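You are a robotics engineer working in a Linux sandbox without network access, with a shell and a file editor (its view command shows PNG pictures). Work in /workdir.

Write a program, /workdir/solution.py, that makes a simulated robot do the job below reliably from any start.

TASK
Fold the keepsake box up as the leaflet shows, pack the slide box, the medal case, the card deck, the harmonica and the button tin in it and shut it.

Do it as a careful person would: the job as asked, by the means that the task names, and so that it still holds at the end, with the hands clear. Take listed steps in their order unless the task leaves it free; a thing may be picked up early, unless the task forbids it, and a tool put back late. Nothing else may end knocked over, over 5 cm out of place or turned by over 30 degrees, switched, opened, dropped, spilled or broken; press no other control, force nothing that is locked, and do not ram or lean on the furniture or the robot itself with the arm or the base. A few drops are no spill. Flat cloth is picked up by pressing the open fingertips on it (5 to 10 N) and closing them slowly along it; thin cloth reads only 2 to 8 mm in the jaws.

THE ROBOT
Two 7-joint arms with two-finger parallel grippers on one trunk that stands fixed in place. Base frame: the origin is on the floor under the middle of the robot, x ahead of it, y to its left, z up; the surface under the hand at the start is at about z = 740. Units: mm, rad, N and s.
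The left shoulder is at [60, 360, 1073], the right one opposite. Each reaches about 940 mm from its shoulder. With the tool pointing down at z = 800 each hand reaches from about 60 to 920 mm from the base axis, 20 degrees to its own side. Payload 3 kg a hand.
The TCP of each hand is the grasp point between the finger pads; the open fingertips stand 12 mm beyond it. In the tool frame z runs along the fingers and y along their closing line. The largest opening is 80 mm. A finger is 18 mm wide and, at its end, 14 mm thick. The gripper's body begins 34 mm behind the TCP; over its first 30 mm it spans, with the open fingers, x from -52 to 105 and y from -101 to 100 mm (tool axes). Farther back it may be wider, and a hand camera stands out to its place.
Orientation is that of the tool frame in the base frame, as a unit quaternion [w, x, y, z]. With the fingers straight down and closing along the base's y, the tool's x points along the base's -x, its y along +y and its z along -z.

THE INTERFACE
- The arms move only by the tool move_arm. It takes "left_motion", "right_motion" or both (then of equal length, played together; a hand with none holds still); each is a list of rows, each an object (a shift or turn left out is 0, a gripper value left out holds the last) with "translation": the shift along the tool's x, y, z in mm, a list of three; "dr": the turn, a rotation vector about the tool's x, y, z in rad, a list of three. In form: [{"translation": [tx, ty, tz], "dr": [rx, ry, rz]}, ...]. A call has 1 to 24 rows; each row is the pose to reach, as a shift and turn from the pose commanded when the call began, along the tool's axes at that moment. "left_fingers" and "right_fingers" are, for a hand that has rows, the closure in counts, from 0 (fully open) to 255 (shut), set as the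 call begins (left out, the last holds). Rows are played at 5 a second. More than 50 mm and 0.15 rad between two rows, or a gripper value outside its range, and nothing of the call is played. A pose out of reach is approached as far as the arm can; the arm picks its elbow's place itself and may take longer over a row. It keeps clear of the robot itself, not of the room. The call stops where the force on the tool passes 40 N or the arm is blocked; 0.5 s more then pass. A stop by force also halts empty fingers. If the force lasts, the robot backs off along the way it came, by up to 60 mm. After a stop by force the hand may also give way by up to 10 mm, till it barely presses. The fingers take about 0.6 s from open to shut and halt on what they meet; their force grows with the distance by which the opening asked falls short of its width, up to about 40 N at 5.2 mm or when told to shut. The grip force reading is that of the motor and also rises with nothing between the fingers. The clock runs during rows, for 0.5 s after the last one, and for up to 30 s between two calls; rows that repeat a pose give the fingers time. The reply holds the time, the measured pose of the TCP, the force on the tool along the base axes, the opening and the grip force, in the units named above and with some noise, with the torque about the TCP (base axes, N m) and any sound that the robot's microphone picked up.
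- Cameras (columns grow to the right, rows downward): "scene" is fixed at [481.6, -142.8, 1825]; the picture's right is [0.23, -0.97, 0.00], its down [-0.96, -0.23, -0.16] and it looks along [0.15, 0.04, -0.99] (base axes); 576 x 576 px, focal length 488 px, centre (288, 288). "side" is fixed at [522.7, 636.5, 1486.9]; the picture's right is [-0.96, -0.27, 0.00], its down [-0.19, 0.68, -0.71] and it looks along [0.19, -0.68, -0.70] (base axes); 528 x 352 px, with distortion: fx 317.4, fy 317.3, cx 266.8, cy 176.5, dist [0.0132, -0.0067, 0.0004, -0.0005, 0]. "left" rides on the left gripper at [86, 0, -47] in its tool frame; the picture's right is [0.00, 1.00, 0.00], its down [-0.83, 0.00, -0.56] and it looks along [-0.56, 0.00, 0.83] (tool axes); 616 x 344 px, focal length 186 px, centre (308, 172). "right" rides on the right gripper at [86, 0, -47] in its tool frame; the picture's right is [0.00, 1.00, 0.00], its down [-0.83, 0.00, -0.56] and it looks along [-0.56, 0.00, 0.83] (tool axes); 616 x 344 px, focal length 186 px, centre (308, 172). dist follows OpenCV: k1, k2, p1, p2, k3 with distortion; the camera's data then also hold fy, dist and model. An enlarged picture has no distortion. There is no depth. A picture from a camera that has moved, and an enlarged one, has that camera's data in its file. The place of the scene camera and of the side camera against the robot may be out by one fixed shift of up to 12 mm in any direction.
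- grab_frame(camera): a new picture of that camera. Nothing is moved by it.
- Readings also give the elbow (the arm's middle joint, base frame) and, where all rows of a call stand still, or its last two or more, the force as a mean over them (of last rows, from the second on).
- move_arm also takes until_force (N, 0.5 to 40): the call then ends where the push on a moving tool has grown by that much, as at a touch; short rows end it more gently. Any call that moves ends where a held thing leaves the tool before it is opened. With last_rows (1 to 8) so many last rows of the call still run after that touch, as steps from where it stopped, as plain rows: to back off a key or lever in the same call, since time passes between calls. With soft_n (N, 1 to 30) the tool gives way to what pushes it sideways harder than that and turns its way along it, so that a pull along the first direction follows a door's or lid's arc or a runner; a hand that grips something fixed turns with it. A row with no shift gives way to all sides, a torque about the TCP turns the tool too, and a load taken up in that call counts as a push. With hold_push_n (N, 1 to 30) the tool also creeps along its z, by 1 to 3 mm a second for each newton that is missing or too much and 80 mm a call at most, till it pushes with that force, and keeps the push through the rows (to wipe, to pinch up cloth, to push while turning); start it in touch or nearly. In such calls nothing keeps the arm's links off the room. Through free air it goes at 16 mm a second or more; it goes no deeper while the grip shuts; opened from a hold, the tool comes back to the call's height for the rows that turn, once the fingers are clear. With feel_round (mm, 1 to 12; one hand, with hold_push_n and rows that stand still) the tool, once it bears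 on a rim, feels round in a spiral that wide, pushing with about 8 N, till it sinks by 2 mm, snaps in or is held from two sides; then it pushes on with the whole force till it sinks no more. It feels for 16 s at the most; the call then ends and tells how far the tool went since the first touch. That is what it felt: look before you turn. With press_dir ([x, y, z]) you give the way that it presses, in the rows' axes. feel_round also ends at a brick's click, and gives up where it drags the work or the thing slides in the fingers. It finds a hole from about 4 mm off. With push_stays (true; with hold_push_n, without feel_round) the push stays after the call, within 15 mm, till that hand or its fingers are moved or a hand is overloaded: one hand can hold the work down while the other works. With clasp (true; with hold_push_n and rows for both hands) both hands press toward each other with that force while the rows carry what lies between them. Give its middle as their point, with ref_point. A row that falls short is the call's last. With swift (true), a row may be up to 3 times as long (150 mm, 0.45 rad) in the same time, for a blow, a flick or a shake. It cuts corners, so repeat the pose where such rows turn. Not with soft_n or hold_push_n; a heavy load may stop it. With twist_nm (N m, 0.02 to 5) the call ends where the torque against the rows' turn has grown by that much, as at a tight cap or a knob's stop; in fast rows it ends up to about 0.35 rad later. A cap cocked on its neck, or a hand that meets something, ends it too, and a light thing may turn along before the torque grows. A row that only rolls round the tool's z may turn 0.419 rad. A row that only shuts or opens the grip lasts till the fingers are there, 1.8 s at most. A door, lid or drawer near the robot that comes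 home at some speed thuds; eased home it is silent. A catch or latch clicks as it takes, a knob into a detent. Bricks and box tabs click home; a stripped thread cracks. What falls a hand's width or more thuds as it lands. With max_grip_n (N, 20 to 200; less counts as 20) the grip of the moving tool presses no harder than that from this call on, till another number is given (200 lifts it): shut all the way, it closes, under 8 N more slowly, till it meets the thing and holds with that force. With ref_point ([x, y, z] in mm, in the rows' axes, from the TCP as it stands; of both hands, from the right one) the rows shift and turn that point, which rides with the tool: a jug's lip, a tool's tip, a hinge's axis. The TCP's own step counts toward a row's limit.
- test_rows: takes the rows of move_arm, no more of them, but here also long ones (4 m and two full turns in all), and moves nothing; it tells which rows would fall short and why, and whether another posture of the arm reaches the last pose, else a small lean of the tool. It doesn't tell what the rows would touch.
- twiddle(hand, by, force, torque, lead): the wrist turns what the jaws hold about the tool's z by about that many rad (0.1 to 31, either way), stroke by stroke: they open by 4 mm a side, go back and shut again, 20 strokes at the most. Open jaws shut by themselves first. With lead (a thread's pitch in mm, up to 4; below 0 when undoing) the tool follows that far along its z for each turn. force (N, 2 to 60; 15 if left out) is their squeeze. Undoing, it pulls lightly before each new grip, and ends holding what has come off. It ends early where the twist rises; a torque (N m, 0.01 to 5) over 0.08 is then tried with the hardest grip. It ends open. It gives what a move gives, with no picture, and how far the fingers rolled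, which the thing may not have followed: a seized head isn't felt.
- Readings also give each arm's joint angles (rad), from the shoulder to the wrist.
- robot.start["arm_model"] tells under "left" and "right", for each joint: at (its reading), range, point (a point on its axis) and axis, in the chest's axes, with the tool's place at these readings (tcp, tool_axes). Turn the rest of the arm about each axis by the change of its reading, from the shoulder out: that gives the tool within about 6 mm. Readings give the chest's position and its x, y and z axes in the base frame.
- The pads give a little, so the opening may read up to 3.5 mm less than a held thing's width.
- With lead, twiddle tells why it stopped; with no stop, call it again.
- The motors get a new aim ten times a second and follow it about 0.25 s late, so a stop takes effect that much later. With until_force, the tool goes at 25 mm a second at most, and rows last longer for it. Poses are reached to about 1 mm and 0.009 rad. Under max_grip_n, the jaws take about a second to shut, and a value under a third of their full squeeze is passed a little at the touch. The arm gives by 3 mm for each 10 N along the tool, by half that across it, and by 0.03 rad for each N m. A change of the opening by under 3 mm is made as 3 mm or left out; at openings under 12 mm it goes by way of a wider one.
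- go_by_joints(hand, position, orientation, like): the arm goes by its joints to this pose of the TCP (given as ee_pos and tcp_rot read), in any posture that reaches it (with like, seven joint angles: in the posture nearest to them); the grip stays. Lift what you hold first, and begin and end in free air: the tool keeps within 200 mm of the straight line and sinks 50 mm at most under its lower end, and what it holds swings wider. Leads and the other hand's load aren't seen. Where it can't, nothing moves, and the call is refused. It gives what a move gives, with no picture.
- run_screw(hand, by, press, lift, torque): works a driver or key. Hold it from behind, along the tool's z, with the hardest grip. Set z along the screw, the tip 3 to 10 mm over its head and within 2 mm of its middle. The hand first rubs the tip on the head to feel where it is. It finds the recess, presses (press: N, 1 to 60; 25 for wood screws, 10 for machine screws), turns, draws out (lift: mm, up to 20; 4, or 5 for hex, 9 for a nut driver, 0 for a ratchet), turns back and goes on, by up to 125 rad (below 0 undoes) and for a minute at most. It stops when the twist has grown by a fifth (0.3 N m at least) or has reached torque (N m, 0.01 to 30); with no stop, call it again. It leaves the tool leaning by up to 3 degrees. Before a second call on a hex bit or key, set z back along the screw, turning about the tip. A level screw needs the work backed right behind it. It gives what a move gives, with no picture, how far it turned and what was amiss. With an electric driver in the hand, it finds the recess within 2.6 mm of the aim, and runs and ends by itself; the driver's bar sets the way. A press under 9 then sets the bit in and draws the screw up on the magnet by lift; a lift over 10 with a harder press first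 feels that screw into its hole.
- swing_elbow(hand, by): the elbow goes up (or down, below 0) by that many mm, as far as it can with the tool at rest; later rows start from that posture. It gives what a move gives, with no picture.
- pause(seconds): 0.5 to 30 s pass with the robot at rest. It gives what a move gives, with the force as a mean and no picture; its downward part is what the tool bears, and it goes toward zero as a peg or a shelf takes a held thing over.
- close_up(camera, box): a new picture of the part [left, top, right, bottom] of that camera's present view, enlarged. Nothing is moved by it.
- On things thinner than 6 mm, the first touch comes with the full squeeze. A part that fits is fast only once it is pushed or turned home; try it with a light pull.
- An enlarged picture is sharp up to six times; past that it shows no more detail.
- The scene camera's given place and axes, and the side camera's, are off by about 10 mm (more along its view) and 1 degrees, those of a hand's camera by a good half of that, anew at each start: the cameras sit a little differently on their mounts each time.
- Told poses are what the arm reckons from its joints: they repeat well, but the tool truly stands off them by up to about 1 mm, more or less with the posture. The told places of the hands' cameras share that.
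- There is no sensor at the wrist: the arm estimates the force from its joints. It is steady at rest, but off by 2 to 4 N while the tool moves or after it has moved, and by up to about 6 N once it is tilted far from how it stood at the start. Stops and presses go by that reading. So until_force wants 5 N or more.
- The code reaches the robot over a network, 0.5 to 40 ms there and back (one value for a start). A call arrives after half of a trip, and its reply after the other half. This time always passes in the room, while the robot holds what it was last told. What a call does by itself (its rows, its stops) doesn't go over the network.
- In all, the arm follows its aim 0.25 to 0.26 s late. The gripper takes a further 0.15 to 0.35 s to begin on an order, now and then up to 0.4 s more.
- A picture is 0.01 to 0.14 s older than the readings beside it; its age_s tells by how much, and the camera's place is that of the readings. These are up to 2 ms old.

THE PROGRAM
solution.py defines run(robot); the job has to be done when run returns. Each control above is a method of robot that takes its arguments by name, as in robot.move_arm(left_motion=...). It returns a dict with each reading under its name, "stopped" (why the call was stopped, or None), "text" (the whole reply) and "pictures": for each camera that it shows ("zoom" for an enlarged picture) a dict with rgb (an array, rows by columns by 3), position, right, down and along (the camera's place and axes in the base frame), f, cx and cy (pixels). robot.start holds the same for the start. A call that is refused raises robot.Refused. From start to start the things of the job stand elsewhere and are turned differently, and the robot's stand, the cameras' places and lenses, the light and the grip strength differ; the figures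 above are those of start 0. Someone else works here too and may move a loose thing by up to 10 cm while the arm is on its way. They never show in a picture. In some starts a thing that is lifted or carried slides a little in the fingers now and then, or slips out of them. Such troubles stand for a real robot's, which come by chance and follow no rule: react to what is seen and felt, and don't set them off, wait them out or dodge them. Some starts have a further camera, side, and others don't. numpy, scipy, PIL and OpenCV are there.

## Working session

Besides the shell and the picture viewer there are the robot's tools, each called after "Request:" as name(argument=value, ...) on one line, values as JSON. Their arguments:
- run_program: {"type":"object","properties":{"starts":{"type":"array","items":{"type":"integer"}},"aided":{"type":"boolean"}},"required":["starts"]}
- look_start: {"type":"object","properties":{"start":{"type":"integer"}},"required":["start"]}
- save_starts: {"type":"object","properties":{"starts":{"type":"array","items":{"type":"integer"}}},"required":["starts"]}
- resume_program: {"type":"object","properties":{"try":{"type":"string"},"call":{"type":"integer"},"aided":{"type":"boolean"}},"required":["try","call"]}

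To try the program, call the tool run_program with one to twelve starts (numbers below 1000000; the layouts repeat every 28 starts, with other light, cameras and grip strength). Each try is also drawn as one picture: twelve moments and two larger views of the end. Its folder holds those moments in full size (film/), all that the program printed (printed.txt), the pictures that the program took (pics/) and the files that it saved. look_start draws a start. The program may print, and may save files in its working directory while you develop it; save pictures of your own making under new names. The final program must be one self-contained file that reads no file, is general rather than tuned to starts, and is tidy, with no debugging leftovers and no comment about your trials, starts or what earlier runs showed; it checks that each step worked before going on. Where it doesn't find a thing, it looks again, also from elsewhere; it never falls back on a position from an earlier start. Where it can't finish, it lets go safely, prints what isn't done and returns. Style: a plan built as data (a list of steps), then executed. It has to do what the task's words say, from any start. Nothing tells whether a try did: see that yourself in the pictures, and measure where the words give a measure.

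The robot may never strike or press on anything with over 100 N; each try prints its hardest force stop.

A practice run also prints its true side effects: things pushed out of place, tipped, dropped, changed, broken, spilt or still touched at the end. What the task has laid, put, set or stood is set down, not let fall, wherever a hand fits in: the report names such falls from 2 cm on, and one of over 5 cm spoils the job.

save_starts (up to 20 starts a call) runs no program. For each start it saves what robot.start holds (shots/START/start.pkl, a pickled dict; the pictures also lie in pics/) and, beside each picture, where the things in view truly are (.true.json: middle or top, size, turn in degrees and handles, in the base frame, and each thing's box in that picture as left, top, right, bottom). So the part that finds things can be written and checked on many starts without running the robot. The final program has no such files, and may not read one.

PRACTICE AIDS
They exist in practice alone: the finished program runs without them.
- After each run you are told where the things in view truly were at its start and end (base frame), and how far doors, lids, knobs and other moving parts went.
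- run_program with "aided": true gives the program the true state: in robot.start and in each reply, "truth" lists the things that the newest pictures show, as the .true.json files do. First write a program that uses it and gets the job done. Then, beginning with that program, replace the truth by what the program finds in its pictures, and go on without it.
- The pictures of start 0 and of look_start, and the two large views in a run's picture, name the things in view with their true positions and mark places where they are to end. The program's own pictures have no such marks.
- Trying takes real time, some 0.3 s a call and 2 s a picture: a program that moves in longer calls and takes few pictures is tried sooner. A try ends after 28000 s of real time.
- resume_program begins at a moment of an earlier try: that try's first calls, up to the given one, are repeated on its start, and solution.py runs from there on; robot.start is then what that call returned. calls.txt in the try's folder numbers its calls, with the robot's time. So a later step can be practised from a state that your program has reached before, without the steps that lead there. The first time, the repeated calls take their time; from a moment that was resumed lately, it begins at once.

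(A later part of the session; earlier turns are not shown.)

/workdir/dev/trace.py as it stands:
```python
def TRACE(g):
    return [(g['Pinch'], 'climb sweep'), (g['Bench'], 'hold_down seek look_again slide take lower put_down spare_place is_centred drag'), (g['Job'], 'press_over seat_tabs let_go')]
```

View /workdir/tmp/m.png

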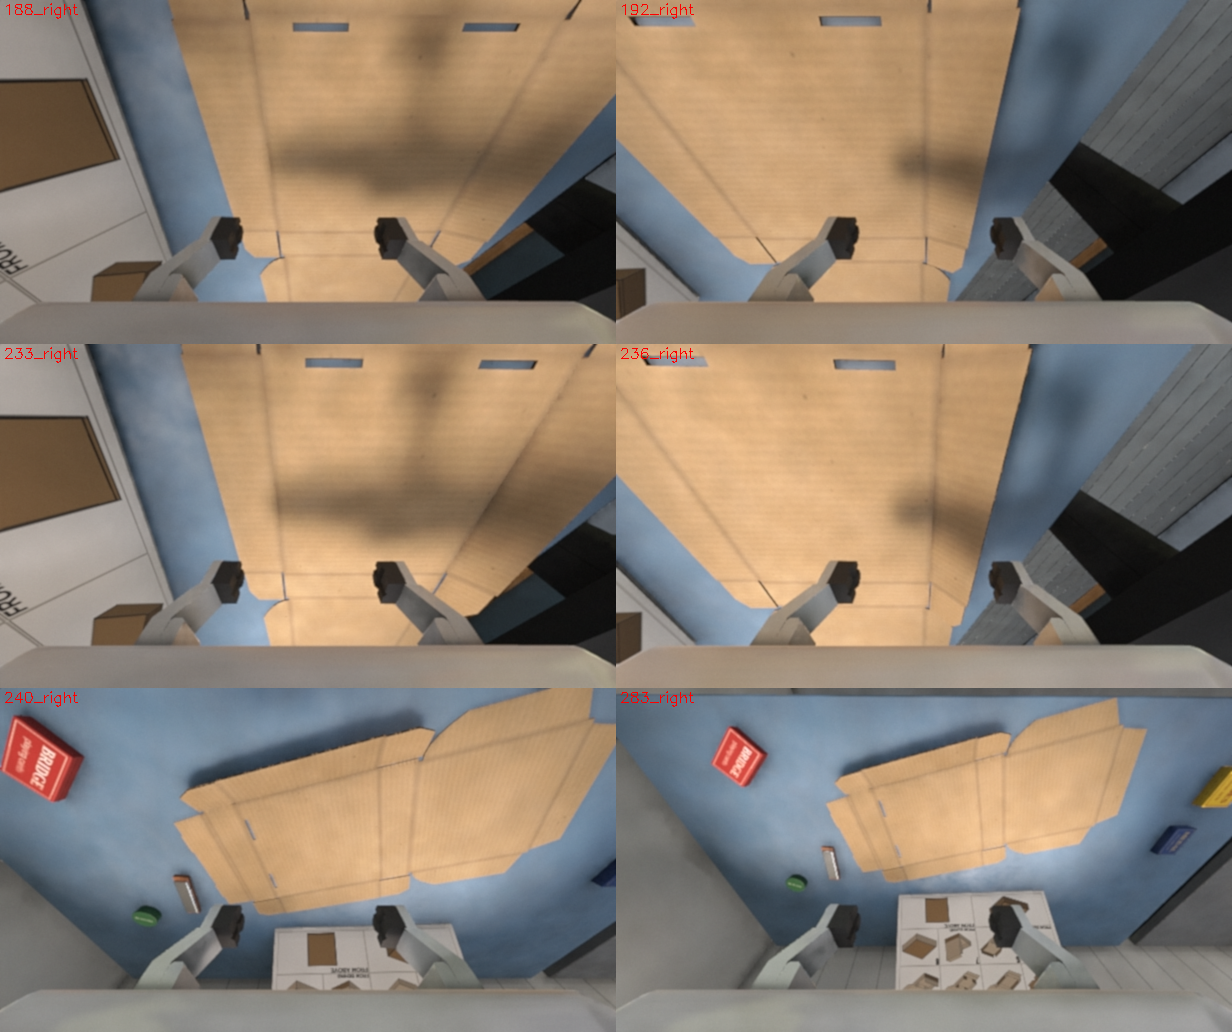

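View /workdir/tmp/m2.png

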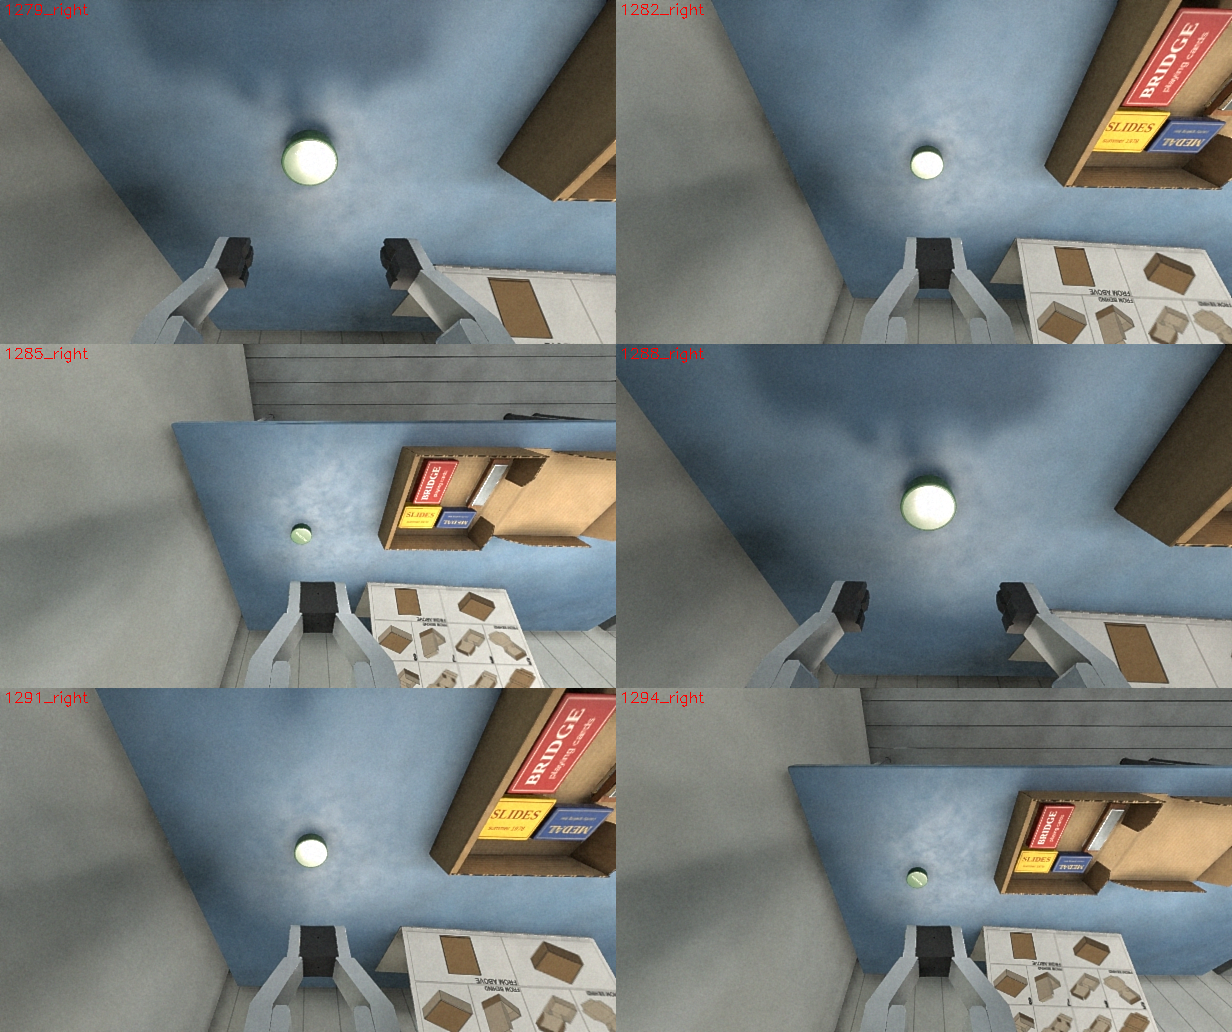

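```bash
cd /workdir; cat dev/mk.py; sed -n 150,260p dev/wrap.py; cat runs/104_start14/pics/233_right.json; cat runs/104_start19/pics/1279_right.json; python3 -c "
from PIL import Image
import glob
for d in sorted(glob.glob('runs/104_start*')):
    import json
    f=sorted(glob.glob(d+'/pics/*_right.json'))[3]; j=json.load(open(f)); print(d,Image.open(f[:-5]+'.png').size,{k:j[k] for k in j if k in('f','cx','cy','dist','fy')})"
```

```text
"""mk.py [until=TITLE] [cheat=1] [resume=RUN:STEPNO] [from=TITLE] [extra=file] -> solution.py with the dev wrapper"""
import sys,glob,pickle,base64,py_compile
a=dict(x.split('=',1) for x in sys.argv[1:])
src=''.join(open(f).read() for f in sorted(glob.glob('/workdir/src/[a-z]_*.py')))
def records(d):
    out=[]
    with open(d+'/rec.pkl','rb') as f:
        while True:
            try: out.append(pickle.load(f))
            except EOFError: return out
res=''
if 'resume' in a:
    rs=[]
    for part in a['resume'].split(','):
        run,step=part.split(':')
        d=(glob.glob(f'/workdir/runs/{run}') or glob.glob(f'/workdir/runs/{run}*'))[0]
        rec=records(d)
        r=[r for r in rec if r['kind']=='step' and r['number']==int(step)][0]
        print('resume',d.split('/')[-1],'call',r['n'],r['title'])
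        rs.append(r)
    res=base64.b64encode(pickle.dumps(rs)).decode()
head=f"\n\nUNTIL={a.get('until','')!r}\nCHEAT={int(a.get('cheat',0))}\nFROM={a.get('from','')!r}\nRESUME={res!r}\n"
head+=open('/workdir/dev/trace.py').read()
extra=open('/workdir/dev/'+a['extra']).read() if 'extra' in a else ''
open(a.get('out','/workdir/solution.py'),'w').write(src+head+open('/workdir/dev/wrap.py').read()+extra)
py_compile.compile(a.get('out','/workdir/solution.py'),doraise=True)
            return True


_hook(Bench, 'measure', _measure_before, _measure_after)


def _sight_after(self, ctx, ok, name, views, allowed, floor=0.0):
    t = _true_thing(name)
    p = self.places.get(name, np.full(3, np.nan))
    _rec(kind='sight', views=[v.n for v in views], name=name, floor=floor, place=p, ok=ok, true=t, state=self.blank.state.copy(), before=ctx)
    _log('  sight', name, 'ok' if ok else 'FAILED', p, 'err', np.r_[p[:2] - t[:2], wrap(p[2] - t[2], 180)], _G.get('fits'))


def _sight_before(self, name, *a, **k):
    _G['fits'] = []
    return self.places.get(name)


_hook(Bench, 'sight', _sight_before, _sight_after)
_find = find_thing


def find_thing(*a, **k):
    r = _find(*a, **k)
    _G.setdefault('fits', []).append(round(r[1], 2))
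    return r


def _clear(*a, **k):
    _G['shares'] = []


_hook(Bench, 'find_blank', _clear, lambda self, c, r: _log('  found', _G['shares'], _cmp(self.blank.state)))
_hook(Bench, 'tune_camera', _clear, lambda self, c, r, hand: _log('  tuned', hand, _G['shares'], _cmp(self.blank.state), 'mount', self.cameras[hand].mount.round(2).tolist(), 'cast', self.cameras[hand].cast.round(2).tolist(), 'gain', round(self.gain[hand], 2)))
_hook(Bench, 'survey', None, lambda self, c, r: _log('  edge', self.edge, 'work', self.work.state[:3]))


def _trace(cls, name):
    def brief(a):
        return [np.round(x, 1).tolist() if isinstance(x, (np.ndarray, float)) else x for x in a if isinstance(x, (str, int, float, np.ndarray))]
    _hook(cls, name, lambda self, *a, **k: _log(' >', name, *brief(a)), lambda self, c, r, *a, **k: _log(' <', name, *brief([r]), _tstr()))


for _c, _names in TRACE(globals()):
    for _n in _names.split():
        _trace(_c, _n)


def _save(job, number):
    d = {k: v for k, v in job.__dict__.items() if k not in ('arms', 'cameras', 'blank', 'work')}
    _rec(kind='step', number=number, title=PLAN[number][0], job=d, blank=job.blank.state, work=job.work.state, cams={h: c.__dict__ for h, c in job.cameras.items()},
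         arms={k: v for k, v in job.arms.__dict__.items() if k not in ('robot', 'reply')})


_carry = carry_out


def run(robot):
    saved = pickle.loads(base64.b64decode(RESUME)) if RESUME and robot.start['time_s'] > 1 else None
    if saved:
        def _far(s):
            a = s['arms']
            return sum(np.linalg.norm(a['flip'] @ a['aim'][h][0] - robot.start[a['name'][h] + '_ee_pos']) for h in HANDS)
        saved = min(saved, key=_far)
    proxy = _G['proxy'] = _Proxy(robot, saved['n'] if saved else 0)
    job = _G['job'] = Job(proxy)
    first = 0
    if saved:
        job.__dict__.update(saved['job']); job.arms.__dict__.update(saved['arms'])
        job.blank.state, job.work.state = saved['blank'], saved['work']
        for h in HANDS:
            job.cameras[h].__dict__.update(saved['cams'][h])
        titles = [s[0] for s in PLAN]
        first = titles.index(FROM or saved['title'])
    t0 = time.time()
    for number, (title, action, *arguments) in enumerate(PLAN):
        if number < first:
            continue
        _save(job, number)
        if UNTIL and title.startswith(UNTIL):
            print('until', title, f'call {proxy.n} t {proxy.t:.0f} real {time.time() - t0:.0f}'); return
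        _log('STEP', number, title, f'(real {time.time() - t0:.0f})')
        try:
            _carry(job, getattr(Job, action.__name__), arguments)
        except (GiveUp, robot.Refused) as why:
            _log('GAVE UP', why)
            print('GAVE UP', title, why, f'call {proxy.n} t {proxy.t:.0f}')
            job.let_go()
            return
        except Exception:
            _log('CRASH', traceback.format_exc())
            print('CRASH', title, traceback.format_exc()[-400:])
            return
    _log('DONE', _tstr())
    print('DONE', f'call {proxy.n} t {proxy.t:.0f} real {time.time() - t0:.0f}')
{"position": [758.3, -178.9, 876.6], "right": [-0.971, -0.2393, 0.0019], "down": [-0.1967, 0.8027, 0.563], "along": [-0.1363, 0.5462, -0.8264], "f": 186.4, "cx": 308.0, "cy": 172.0, "age_s": 0.038}{"position": [647.4, -317.5, 896.7], "right": [-0.0041, 1.0, 0.0007], "down": [0.8272, 0.003, 0.5619], "along": [0.5619, 0.0029, -0.8272], "f": 186.4, "cx": 308.0, "cy": 172.0, "age_s": 0.084}runs/104_start14 (616, 344) {'f': 186.4, 'cx': 308.0, 'cy': 172.0}
runs/104_start15 (616, 344) {'f': 186.4, 'cx': 308.0, 'cy': 172.0}
runs/104_start16 (616, 344) {'f': 186.4, 'cx': 308.0, 'cy': 172.0}
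runs/104_start17 (616, 344) {'f': 186.4, 'cx': 308.0, 'cy': 172.0}
runs/104_start18 (616, 344) {'f': 186.4, 'cx': 308.0, 'cy': 172.0}
runs/104_start19 (616, 344) {'f': 186.4, 'cx': 308.0, 'cy': 172.0}
runs/104_start20 (616, 344) {'f': 186.4, 'cx': 308.0, 'cy': 172.0}
runs/104_start21 (616, 344) {'f': 186.4, 'cx': 308.0, 'cy': 172.0}
runs/104_start22 (616, 344) {'f': 186.4, 'cx': 308.0, 'cy': 172.0}
runs/104_start23 (616, 344) {'f': 186.4, 'cx': 308.0, 'cy': 172.0}
runs/104_start24 (616, 344) {'f': 186.4, 'cx': 308.0, 'cy': 172.0}
runs/104_start25 (616, 344) {'f': 186.4, 'cx': 308.0, 'cy': 172.0}
```

```bash
cd /workdir; ls; wc -l src/*.py
```

```text
__pycache__
dev
pics
runs
shots
sol_104.py
solution.py
src
src_088
src_090
src_097
src_100
src_102
src_103
start0
tmp
  267 src/a_base.py
  128 src/b_model.py
  237 src/c_vision.py
  121 src/d_things.py
  165 src/e_pinch.py
  466 src/f_job.py
  528 src/g_fold.py
 1912 total
```

```bash
cd /workdir; cat src/a_base.py src/b_model.py
```

```text
"""Fold the keepsake box, pack the five keepsakes in it and shut it.

Lengths are in mm, angles in degrees, forces in N. All is worked out for a blank whose lid
lies to the robot's left; for one that lies the other way round, the room is mirrored.

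The blank's own frame has its origin on the table under the middle of the base, x across the
blank (away from the robot) and y along it, from the front wall to the lid.
"""
from collections import namedtuple
from contextlib import suppress

import cv2
import numpy as np
from scipy.spatial.transform import Rotation

TABLE = 740.0
HANDS = ('left', 'right')
OTHER = {'left': 'right', 'right': 'left'}
SIDE = {'left': 1, 'right': -1}
SHOULDER = {hand: np.array([60.0, 360.0 * SIDE[hand], 1073.0]) for hand in HANDS}
REACH = 775.0                       # from the shoulder, in plan, with the fingers on the table
DOWN = np.diag([-1.0, 1.0, -1.0])   # fingers down, closing along y, camera toward the robot
UP = np.array([0.0, 0.0, 1.0])
TIP = 11.7                          # the fingertips' end, beyond the TCP
FINGER = 13.5                       # a fingertip's thickness
HALF_FINGER = 8.75                  # half its width


class Stopped(Exception):
    """A move ended short of its goal."""


class GiveUp(Exception):
    """A step could not be done."""


def turn(axis, angle):
    """The rotation by angle about a unit axis."""
    x, y, z = axis
    cross = np.array([[0, -z, y], [z, 0, -x], [-y, x, 0]], float)
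    angle = np.radians(angle)
    return np.eye(3) + np.sin(angle) * cross + (1 - np.cos(angle)) * cross @ cross


def rx(angle):
    return turn((1, 0, 0), angle)


def ry(angle):
    return turn((0, 1, 0), angle)


def rz(angle):
    return turn((0, 0, 1), angle)


def unit(angle):
    return np.array([np.cos(np.radians(angle)), np.sin(np.radians(angle))])


def heading(vector):
    return float(np.degrees(np.arctan2(vector[1], vector[0])))


def wrap(angle, period=360.0):
    return (angle + period / 2) % period - period / 2


def reach(hand, point):
    return float(np.linalg.norm((np.asarray(point)[:2] - SHOULDER[hand][:2])))


def tip_pose(point, rotation, x=0.0, y=0.0):
    """The pose that brings the point (x, y) of the plane of the fingertips to point."""
    return np.asarray(point, float) - rotation @ [x, y, TIP], rotation


def raised(pose, height):
    return pose[0] + UP * height, pose[1]


# ---------------------------------------------------------------------------------- the arms

class Arms:
    """Moves the hands to poses (position, rotation) given in the base frame."""

    def __init__(self, robot):
        self.robot = robot
        self.reply = robot.start
        self.flip = np.eye(3)
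        self.name = {hand: hand for hand in HANDS}
        self.aim = {hand: self.pose(hand) for hand in HANDS}
        self.clicks = 0

    def mirror(self):
        """From now on, see the room mirrored left to right."""
        self.flip = np.diag([1.0, -1.0, 1.0])
        self.name = OTHER
        old = self.aim
        self.aim = {OTHER[hand]: (self.flip @ p, self.flip @ r @ self.flip) for hand, (p, r) in old.items()}

    def read(self, hand, what):
        return self.reply[f'{self.name[hand]}_{what}']

    def pose(self, hand):
        w, x, y, z = self.read(hand, 'tcp_rot')
        rotation = Rotation.from_quat([x, y, z, w]).as_matrix()
        return self.flip @ self.read(hand, 'ee_pos'), self.flip @ rotation @ self.flip

    def force(self, hand):
        return self.flip @ self.read(hand, 'contact_force')

    def gap(self, hand):
        return self.read(hand, 'finger_gap')

    def call(self, control, **options):
        self.reply = getattr(self.robot, control)(**options)
        self.clicks += str(self.reply.get('heard', '')).count('click')

    def pause(self, seconds):
        self.call('pause', seconds=seconds)
        if self.reply['stopped']:
            self.aim = {hand: self.pose(hand) for hand in HANDS}
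            raise Stopped(self.reply['stopped'])

    def picture(self, hand):
        """A picture from the hand at rest in free air."""
        self.pause(0.5)
        self.aim[hand] = self.pose(hand)
        return self.robot.grab_frame(camera=self.name[hand])['pictures'][self.name[hand]]

    def play(self, hand, poses, gap=None, **options):
        """One call of move_arm, with a row for each pose."""
        name = self.name[hand]
        if gap is not None:
            options[f'{name}_fingers'] = int(round(255 * (1 - np.clip(gap, 0, 80) / 80)))
        for _ in range(10):
            origin, axes = self.aim[hand]
            rows = [{'translation': (self.flip @ axes.T @ (p - origin)).tolist(),
                     'dr': Rotation.from_matrix(self.flip @ axes.T @ r @ self.flip).as_rotvec().tolist()}
                    for p, r in poses]
            self.call('move_arm', **{f'{name}_motion': rows}, **options)
            why = self.reply['stopped']
            if not why and any(key.startswith(name) and 'out of reach' in key for key in self.reply):
                why = 'out of reach'
            if not why:
                self.aim[hand] = poses[-1]
                return
            here = self.aim[hand] = self.pose(hand)
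            if 'held thing left' not in why:
                break
            nearest = np.argmin([np.linalg.norm(p - here[0]) + 100 * np.linalg.norm(r - here[1]) for p, r in poses])
            poses = poses[nearest:]
        raise Stopped(why)

    def move(self, hand, poses, gap=None, step=40.0, swing=7.5, **options):
        """Go through the poses in straight lines, in rows of at most step mm and swing degrees."""
        rows = []
        p0, r0 = self.aim[hand]
        for p, r in poses:
            spin = Rotation.from_matrix(r0.T @ r).as_rotvec()
            span = max(np.linalg.norm(p - p0) / step, np.degrees(np.linalg.norm(spin)) / swing)
            count = max(1, int(np.ceil(span - 1e-6)))
            for part in np.arange(1, count + 1) / count:
                rows.append((p0 + (p - p0) * part, r0 @ Rotation.from_rotvec(spin * part).as_matrix()))
            p0, r0 = p, r
        for first in range(0, len(rows), 24):
            self.play(hand, rows[first:first + 24], gap, **options)

    def shift(self, hand, offset, gap=None, **options):
        p, r = self.aim[hand]
        self.move(hand, [(p + offset, r)], gap, **options)

    def grip(self, hand, gap, rows=4, **options):
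        """Open or shut the fingers. A jolt as they meet something is no reason to stop."""
        pose = self.aim[hand]
        try:
            self.play(hand, [pose] * rows, gap, **options)
        except Stopped:
            self.play(hand, [pose] * rows, gap, **options)

    def touch(self, hand, pose, force=7):
        """Go slowly to pose; True if the hand met something on the way."""
        try:
            self.move(hand, [pose], step=5, until_force=force)
        except Stopped:
            return True
        return False

    def inward(self, hand):
        way = (SHOULDER[hand] - self.aim[hand][0]) * [1, 1, 0]
        return way / np.linalg.norm(way)

    def trim(self, hand, wanted, limit):
        """The shift that brings the force on the tool toward wanted, given how the arm yields."""
        shift = (self.force(hand) - wanted) * [0.13, 0.13, 0.3]
        shift -= 0.22 * shift[2] * self.inward(hand)
        return shift * min(1.0, limit / (np.linalg.norm(shift) + 1e-9))

    def bear(self, hand, wanted, limit=3.5, steps=12):
        """Sink in small steps till the force on the tool is as wanted."""
        for _ in range(steps):
            if self.force(hand)[2] > wanted[2] - 2:
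                return
            self.shift(hand, self.trim(hand, wanted, limit), step=1.2)

    def rise(self, hand, height, gap=None):
        """Go straight up out of a contact."""
        self.shift(hand, UP * height, gap)
        self.aim[hand] = self.pose(hand)

    def lift(self, hand, height):
        """Rise till the TCP is at least height above the table."""
        rise = TABLE + height - self.aim[hand][0][2]
        if rise > 1:
            self.shift(hand, UP * rise)

    def travel(self, hand, pose, gap=None, height=105.0):
        """Go to pose over the top of everything, turning the wrist by way of its middle."""
        p0, r0 = self.aim[hand]
        p1, r1 = pose
        way = []
        if p0[2] < TABLE + height - 1:
            self.lift(hand, height)
            p0 = self.aim[hand][0]
        above = np.append(p1[:2], max(p1[2], TABLE + height))
        start, end = heading(-r0[:, 0]), heading(-r1[:, 0])
        if abs(end - start) > 130:
            way.append(((p0 + above) / 2, rz((start + end) / 2) @ DOWN))
        way.append((above, r1))
        if above[2] > p1[2]:
            way.append(pose)
        self.move(hand, way, gap)

    def park(self, hand):
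        """Wait to the side, where the other arm has room. Going by the joints also sets the elbow straight."""
        name, spot = self.name[hand], np.array([350.0, 410.0 * SIDE[hand], TABLE + 230])
        if np.linalg.norm(self.aim[hand][0] - spot) < 8:
            return
        self.lift(hand, 130)
        swing = -0.17 * SIDE[name]
        try:
            self.call('go_by_joints', hand=name, position=(self.flip @ spot).tolist(), orientation=[0, 0, 1, 0],
                      like=[swing, -0.68, 0, 2.98, 0, 0.85, swing])
        except self.robot.Refused:
            self.travel(hand, (spot, DOWN))
        self.aim[hand] = self.pose(hand)
        if self.reply['stopped']:
            raise Stopped(self.reply['stopped'])

    def tuck_elbow(self, hand):
        """Raise an elbow that is swinging out, where it could meet a wall."""
        if abs(self.read(hand, 'joint angles')[2]) > 0.9:
            with suppress(self.robot.Refused):
                self.call('swing_elbow', hand=self.name[hand], by=100)
                self.aim[hand] = self.pose(hand)

    def take_turn(self, hand):
        """Get the other arm out of the way, and straighten this one if its elbow has wandered."""
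        self.park(OTHER[hand])
        self.straighten(hand)

    def straighten(self, hand):
        if abs(self.read(hand, 'joint angles')[2]) > 0.7:
            self.park(hand)


# --------------------------------------------------------------------------------- the blank

Panel = namedtuple('Panel', 'parent hinge out length pieces')     # the pieces are convex outlines


def both_halves(half):
    return half + [(-x, y) for x, y in reversed(half)]


def cut_blank():
    """The panels of the flat blank, each after the one that it hangs on."""
    def strip(parent, start, end, half_widths, *more):
        outline = both_halves(list(zip(half_widths, (start, end))))
        return Panel(parent, (0, start), (0, np.sign(end)), abs(end - start), [outline, *more])

    tabs = [[(s * 38, -212), (s * 73, -212), (s * 73, -217), (s * 38, -217)] for s in (-1, 1)]
    panels = {
        'base': Panel(None, None, None, None, [both_halves([(101.6, -106.5), (101.6, 106.5)])]),
        'front wall': strip('base', -106.5, -157.6, (101.6, 101.6)),
        'wall top': strip('front wall', -157.6, -164.1, (98.8, 98.8)),
        'inner wall': strip('wall top', -164.1, -214.0, (99.0, 96.2), *tabs),
        'back wall': strip('base', 106.5, 157.6, (101.6, 101.6)),
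        'lid': strip('back wall', 157.6, 360.5, (97.0, 97.0)),
        'flap': strip('lid', 360.5, 404.6, (93.0, 80.5)),
    }
    for name, s in (('near', -1), ('far', 1)):
        side = [(101.6, -103.2), (153.0, -103.2), (153.0, 103.2), (101.6, 103.2)]
        panels[f'{name} side'] = Panel('base', (s * 101.6, 0), (s, 0), 51.4, [[(s * x, y) for x, y in side]])
        for end, e in (('front', -1), ('back', 1)):
            ear = [(104.8, 103.2), (150.8, 103.2), (150.8, 144.0), (140.5, 163.0), (104.8, 163.0)]
            panels[f'{name} {end} ear'] = Panel(f'{name} side', (s * 127, e * 103.2), (0, e), 59.8,
                                                [[(s * x, e * y) for x, y in ear]])
        wing = [(97.0, 163.0), (114.0, 171.5), (129.0, 190.0), (140.2, 212.0), (140.2, 338.5), (97.0, 355.5)]
        panels[f'{name} wing'] = Panel('lid', (s * 97, 240), (s, 0), 43.2, [[(s * x, y) for x, y in wing]])
    return panels


PANELS = cut_blank()
HINGES = [name for name, panel in PANELS.items() if panel.parent]
INDEX = {name: 3 + i for i, name in enumerate(HINGES)}     # a state is x, y, yaw and the hinges' angles
HALF_CARD = 1.5


def rim(outline, spacing=9.0):
    """Points round a panel's outline, the outline's direction at each, and which are corners."""
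    corners = np.array([(x, y, 0.0) for x, y in outline])
    points, ways, is_corner = [], [], []
    for a, b in zip(corners, np.roll(corners, -1, axis=0)):
        length = np.linalg.norm(b - a)
        count = max(2, int(round(length / spacing)))
        points += [a + (b - a) * i / count for i in range(count)]
        ways += [(b - a) / length] * count
        is_corner += [True] + [False] * (count - 1)
    return np.array(points), np.array(ways), np.array(is_corner)


RIMS = [(i, rim(outline)) for i, panel in enumerate(PANELS.values()) for outline in panel.pieces]
RIM_POINT, RIM_WAY, RIM_CORNER = (np.concatenate(part) for part in zip(*(parts for _, parts in RIMS)))
RIM_PANEL = np.concatenate([np.full(len(parts[0]), i) for i, parts in RIMS])
RIM_PARTS = np.split(np.arange(len(RIM_POINT)), np.cumsum([len(parts[0]) for _, parts in RIMS])[:-1])


def unfold(state):
    """Where each panel lies: its rotation and its offset, as two arrays."""
    placed = {'base': (rz(state[2]), np.array([state[0], state[1], TABLE + HALF_CARD]))}
    for name in HINGES:
        panel = PANELS[name]
        rotation, offset = placed[panel.parent]
        angle = state[INDEX[name]]
        if angle:
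            fold = turn((panel.out[1], -panel.out[0], 0), angle)
            hinge = np.array([*panel.hinge, 0.0])
            rotation, offset = rotation @ fold, offset + rotation @ (hinge - fold @ hinge)
        placed[name] = rotation, offset
    return tuple(np.array(part) for part in zip(*placed.values()))


def place(frames, points, panels):
    rotations, offsets = frames
    return np.einsum('nij,nj->ni', rotations[panels], points) + offsets[panels]


def faces(state):
    """The rim points of the card's lower and upper faces."""
    frames = unfold(state)
    middle = place(frames, RIM_POINT, RIM_PANEL)
    normal = HALF_CARD * frames[0][RIM_PANEL, :, 2]
    return np.stack([middle - normal, middle + normal])


def distance_to_blank(points, pose):
    """The least distance, in plan, from the points to a flat blank at pose."""
    local = (points - pose[:2]) @ rz(pose[2])[:2, :2]
    return min(np.linalg.norm(np.maximum(abs(local - middle) - half, 0), axis=1).min()
               for middle, half in (((0, 0), (153, 160)), ((0, 257), (140, 93)), ((0, 93.5), (97, 309.5))))


class Blank:
    """What is known of the blank: where it lies and how far each crease is bent."""

    def __init__(self):
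        self.state = np.zeros(3 + len(HINGES))

    def __getitem__(self, hinge):
        return float(self.state[INDEX[hinge]])

    def __setitem__(self, hinge, angle):
        self.state[INDEX[hinge]] = angle

    @property
    def yaw(self):
        return float(self.state[2])

    @property
    def axes(self):
        return rz(self.yaw)

    @property
    def height(self):
        return float(faces(self.state)[..., 2].max()) - TABLE

    def point(self, x, y, z=0.0):
        return np.array([self.state[0], self.state[1], TABLE]) + self.axes @ [x, y, z]

    def local(self, points):
        return (points - self.point(0, 0)) @ self.axes
```

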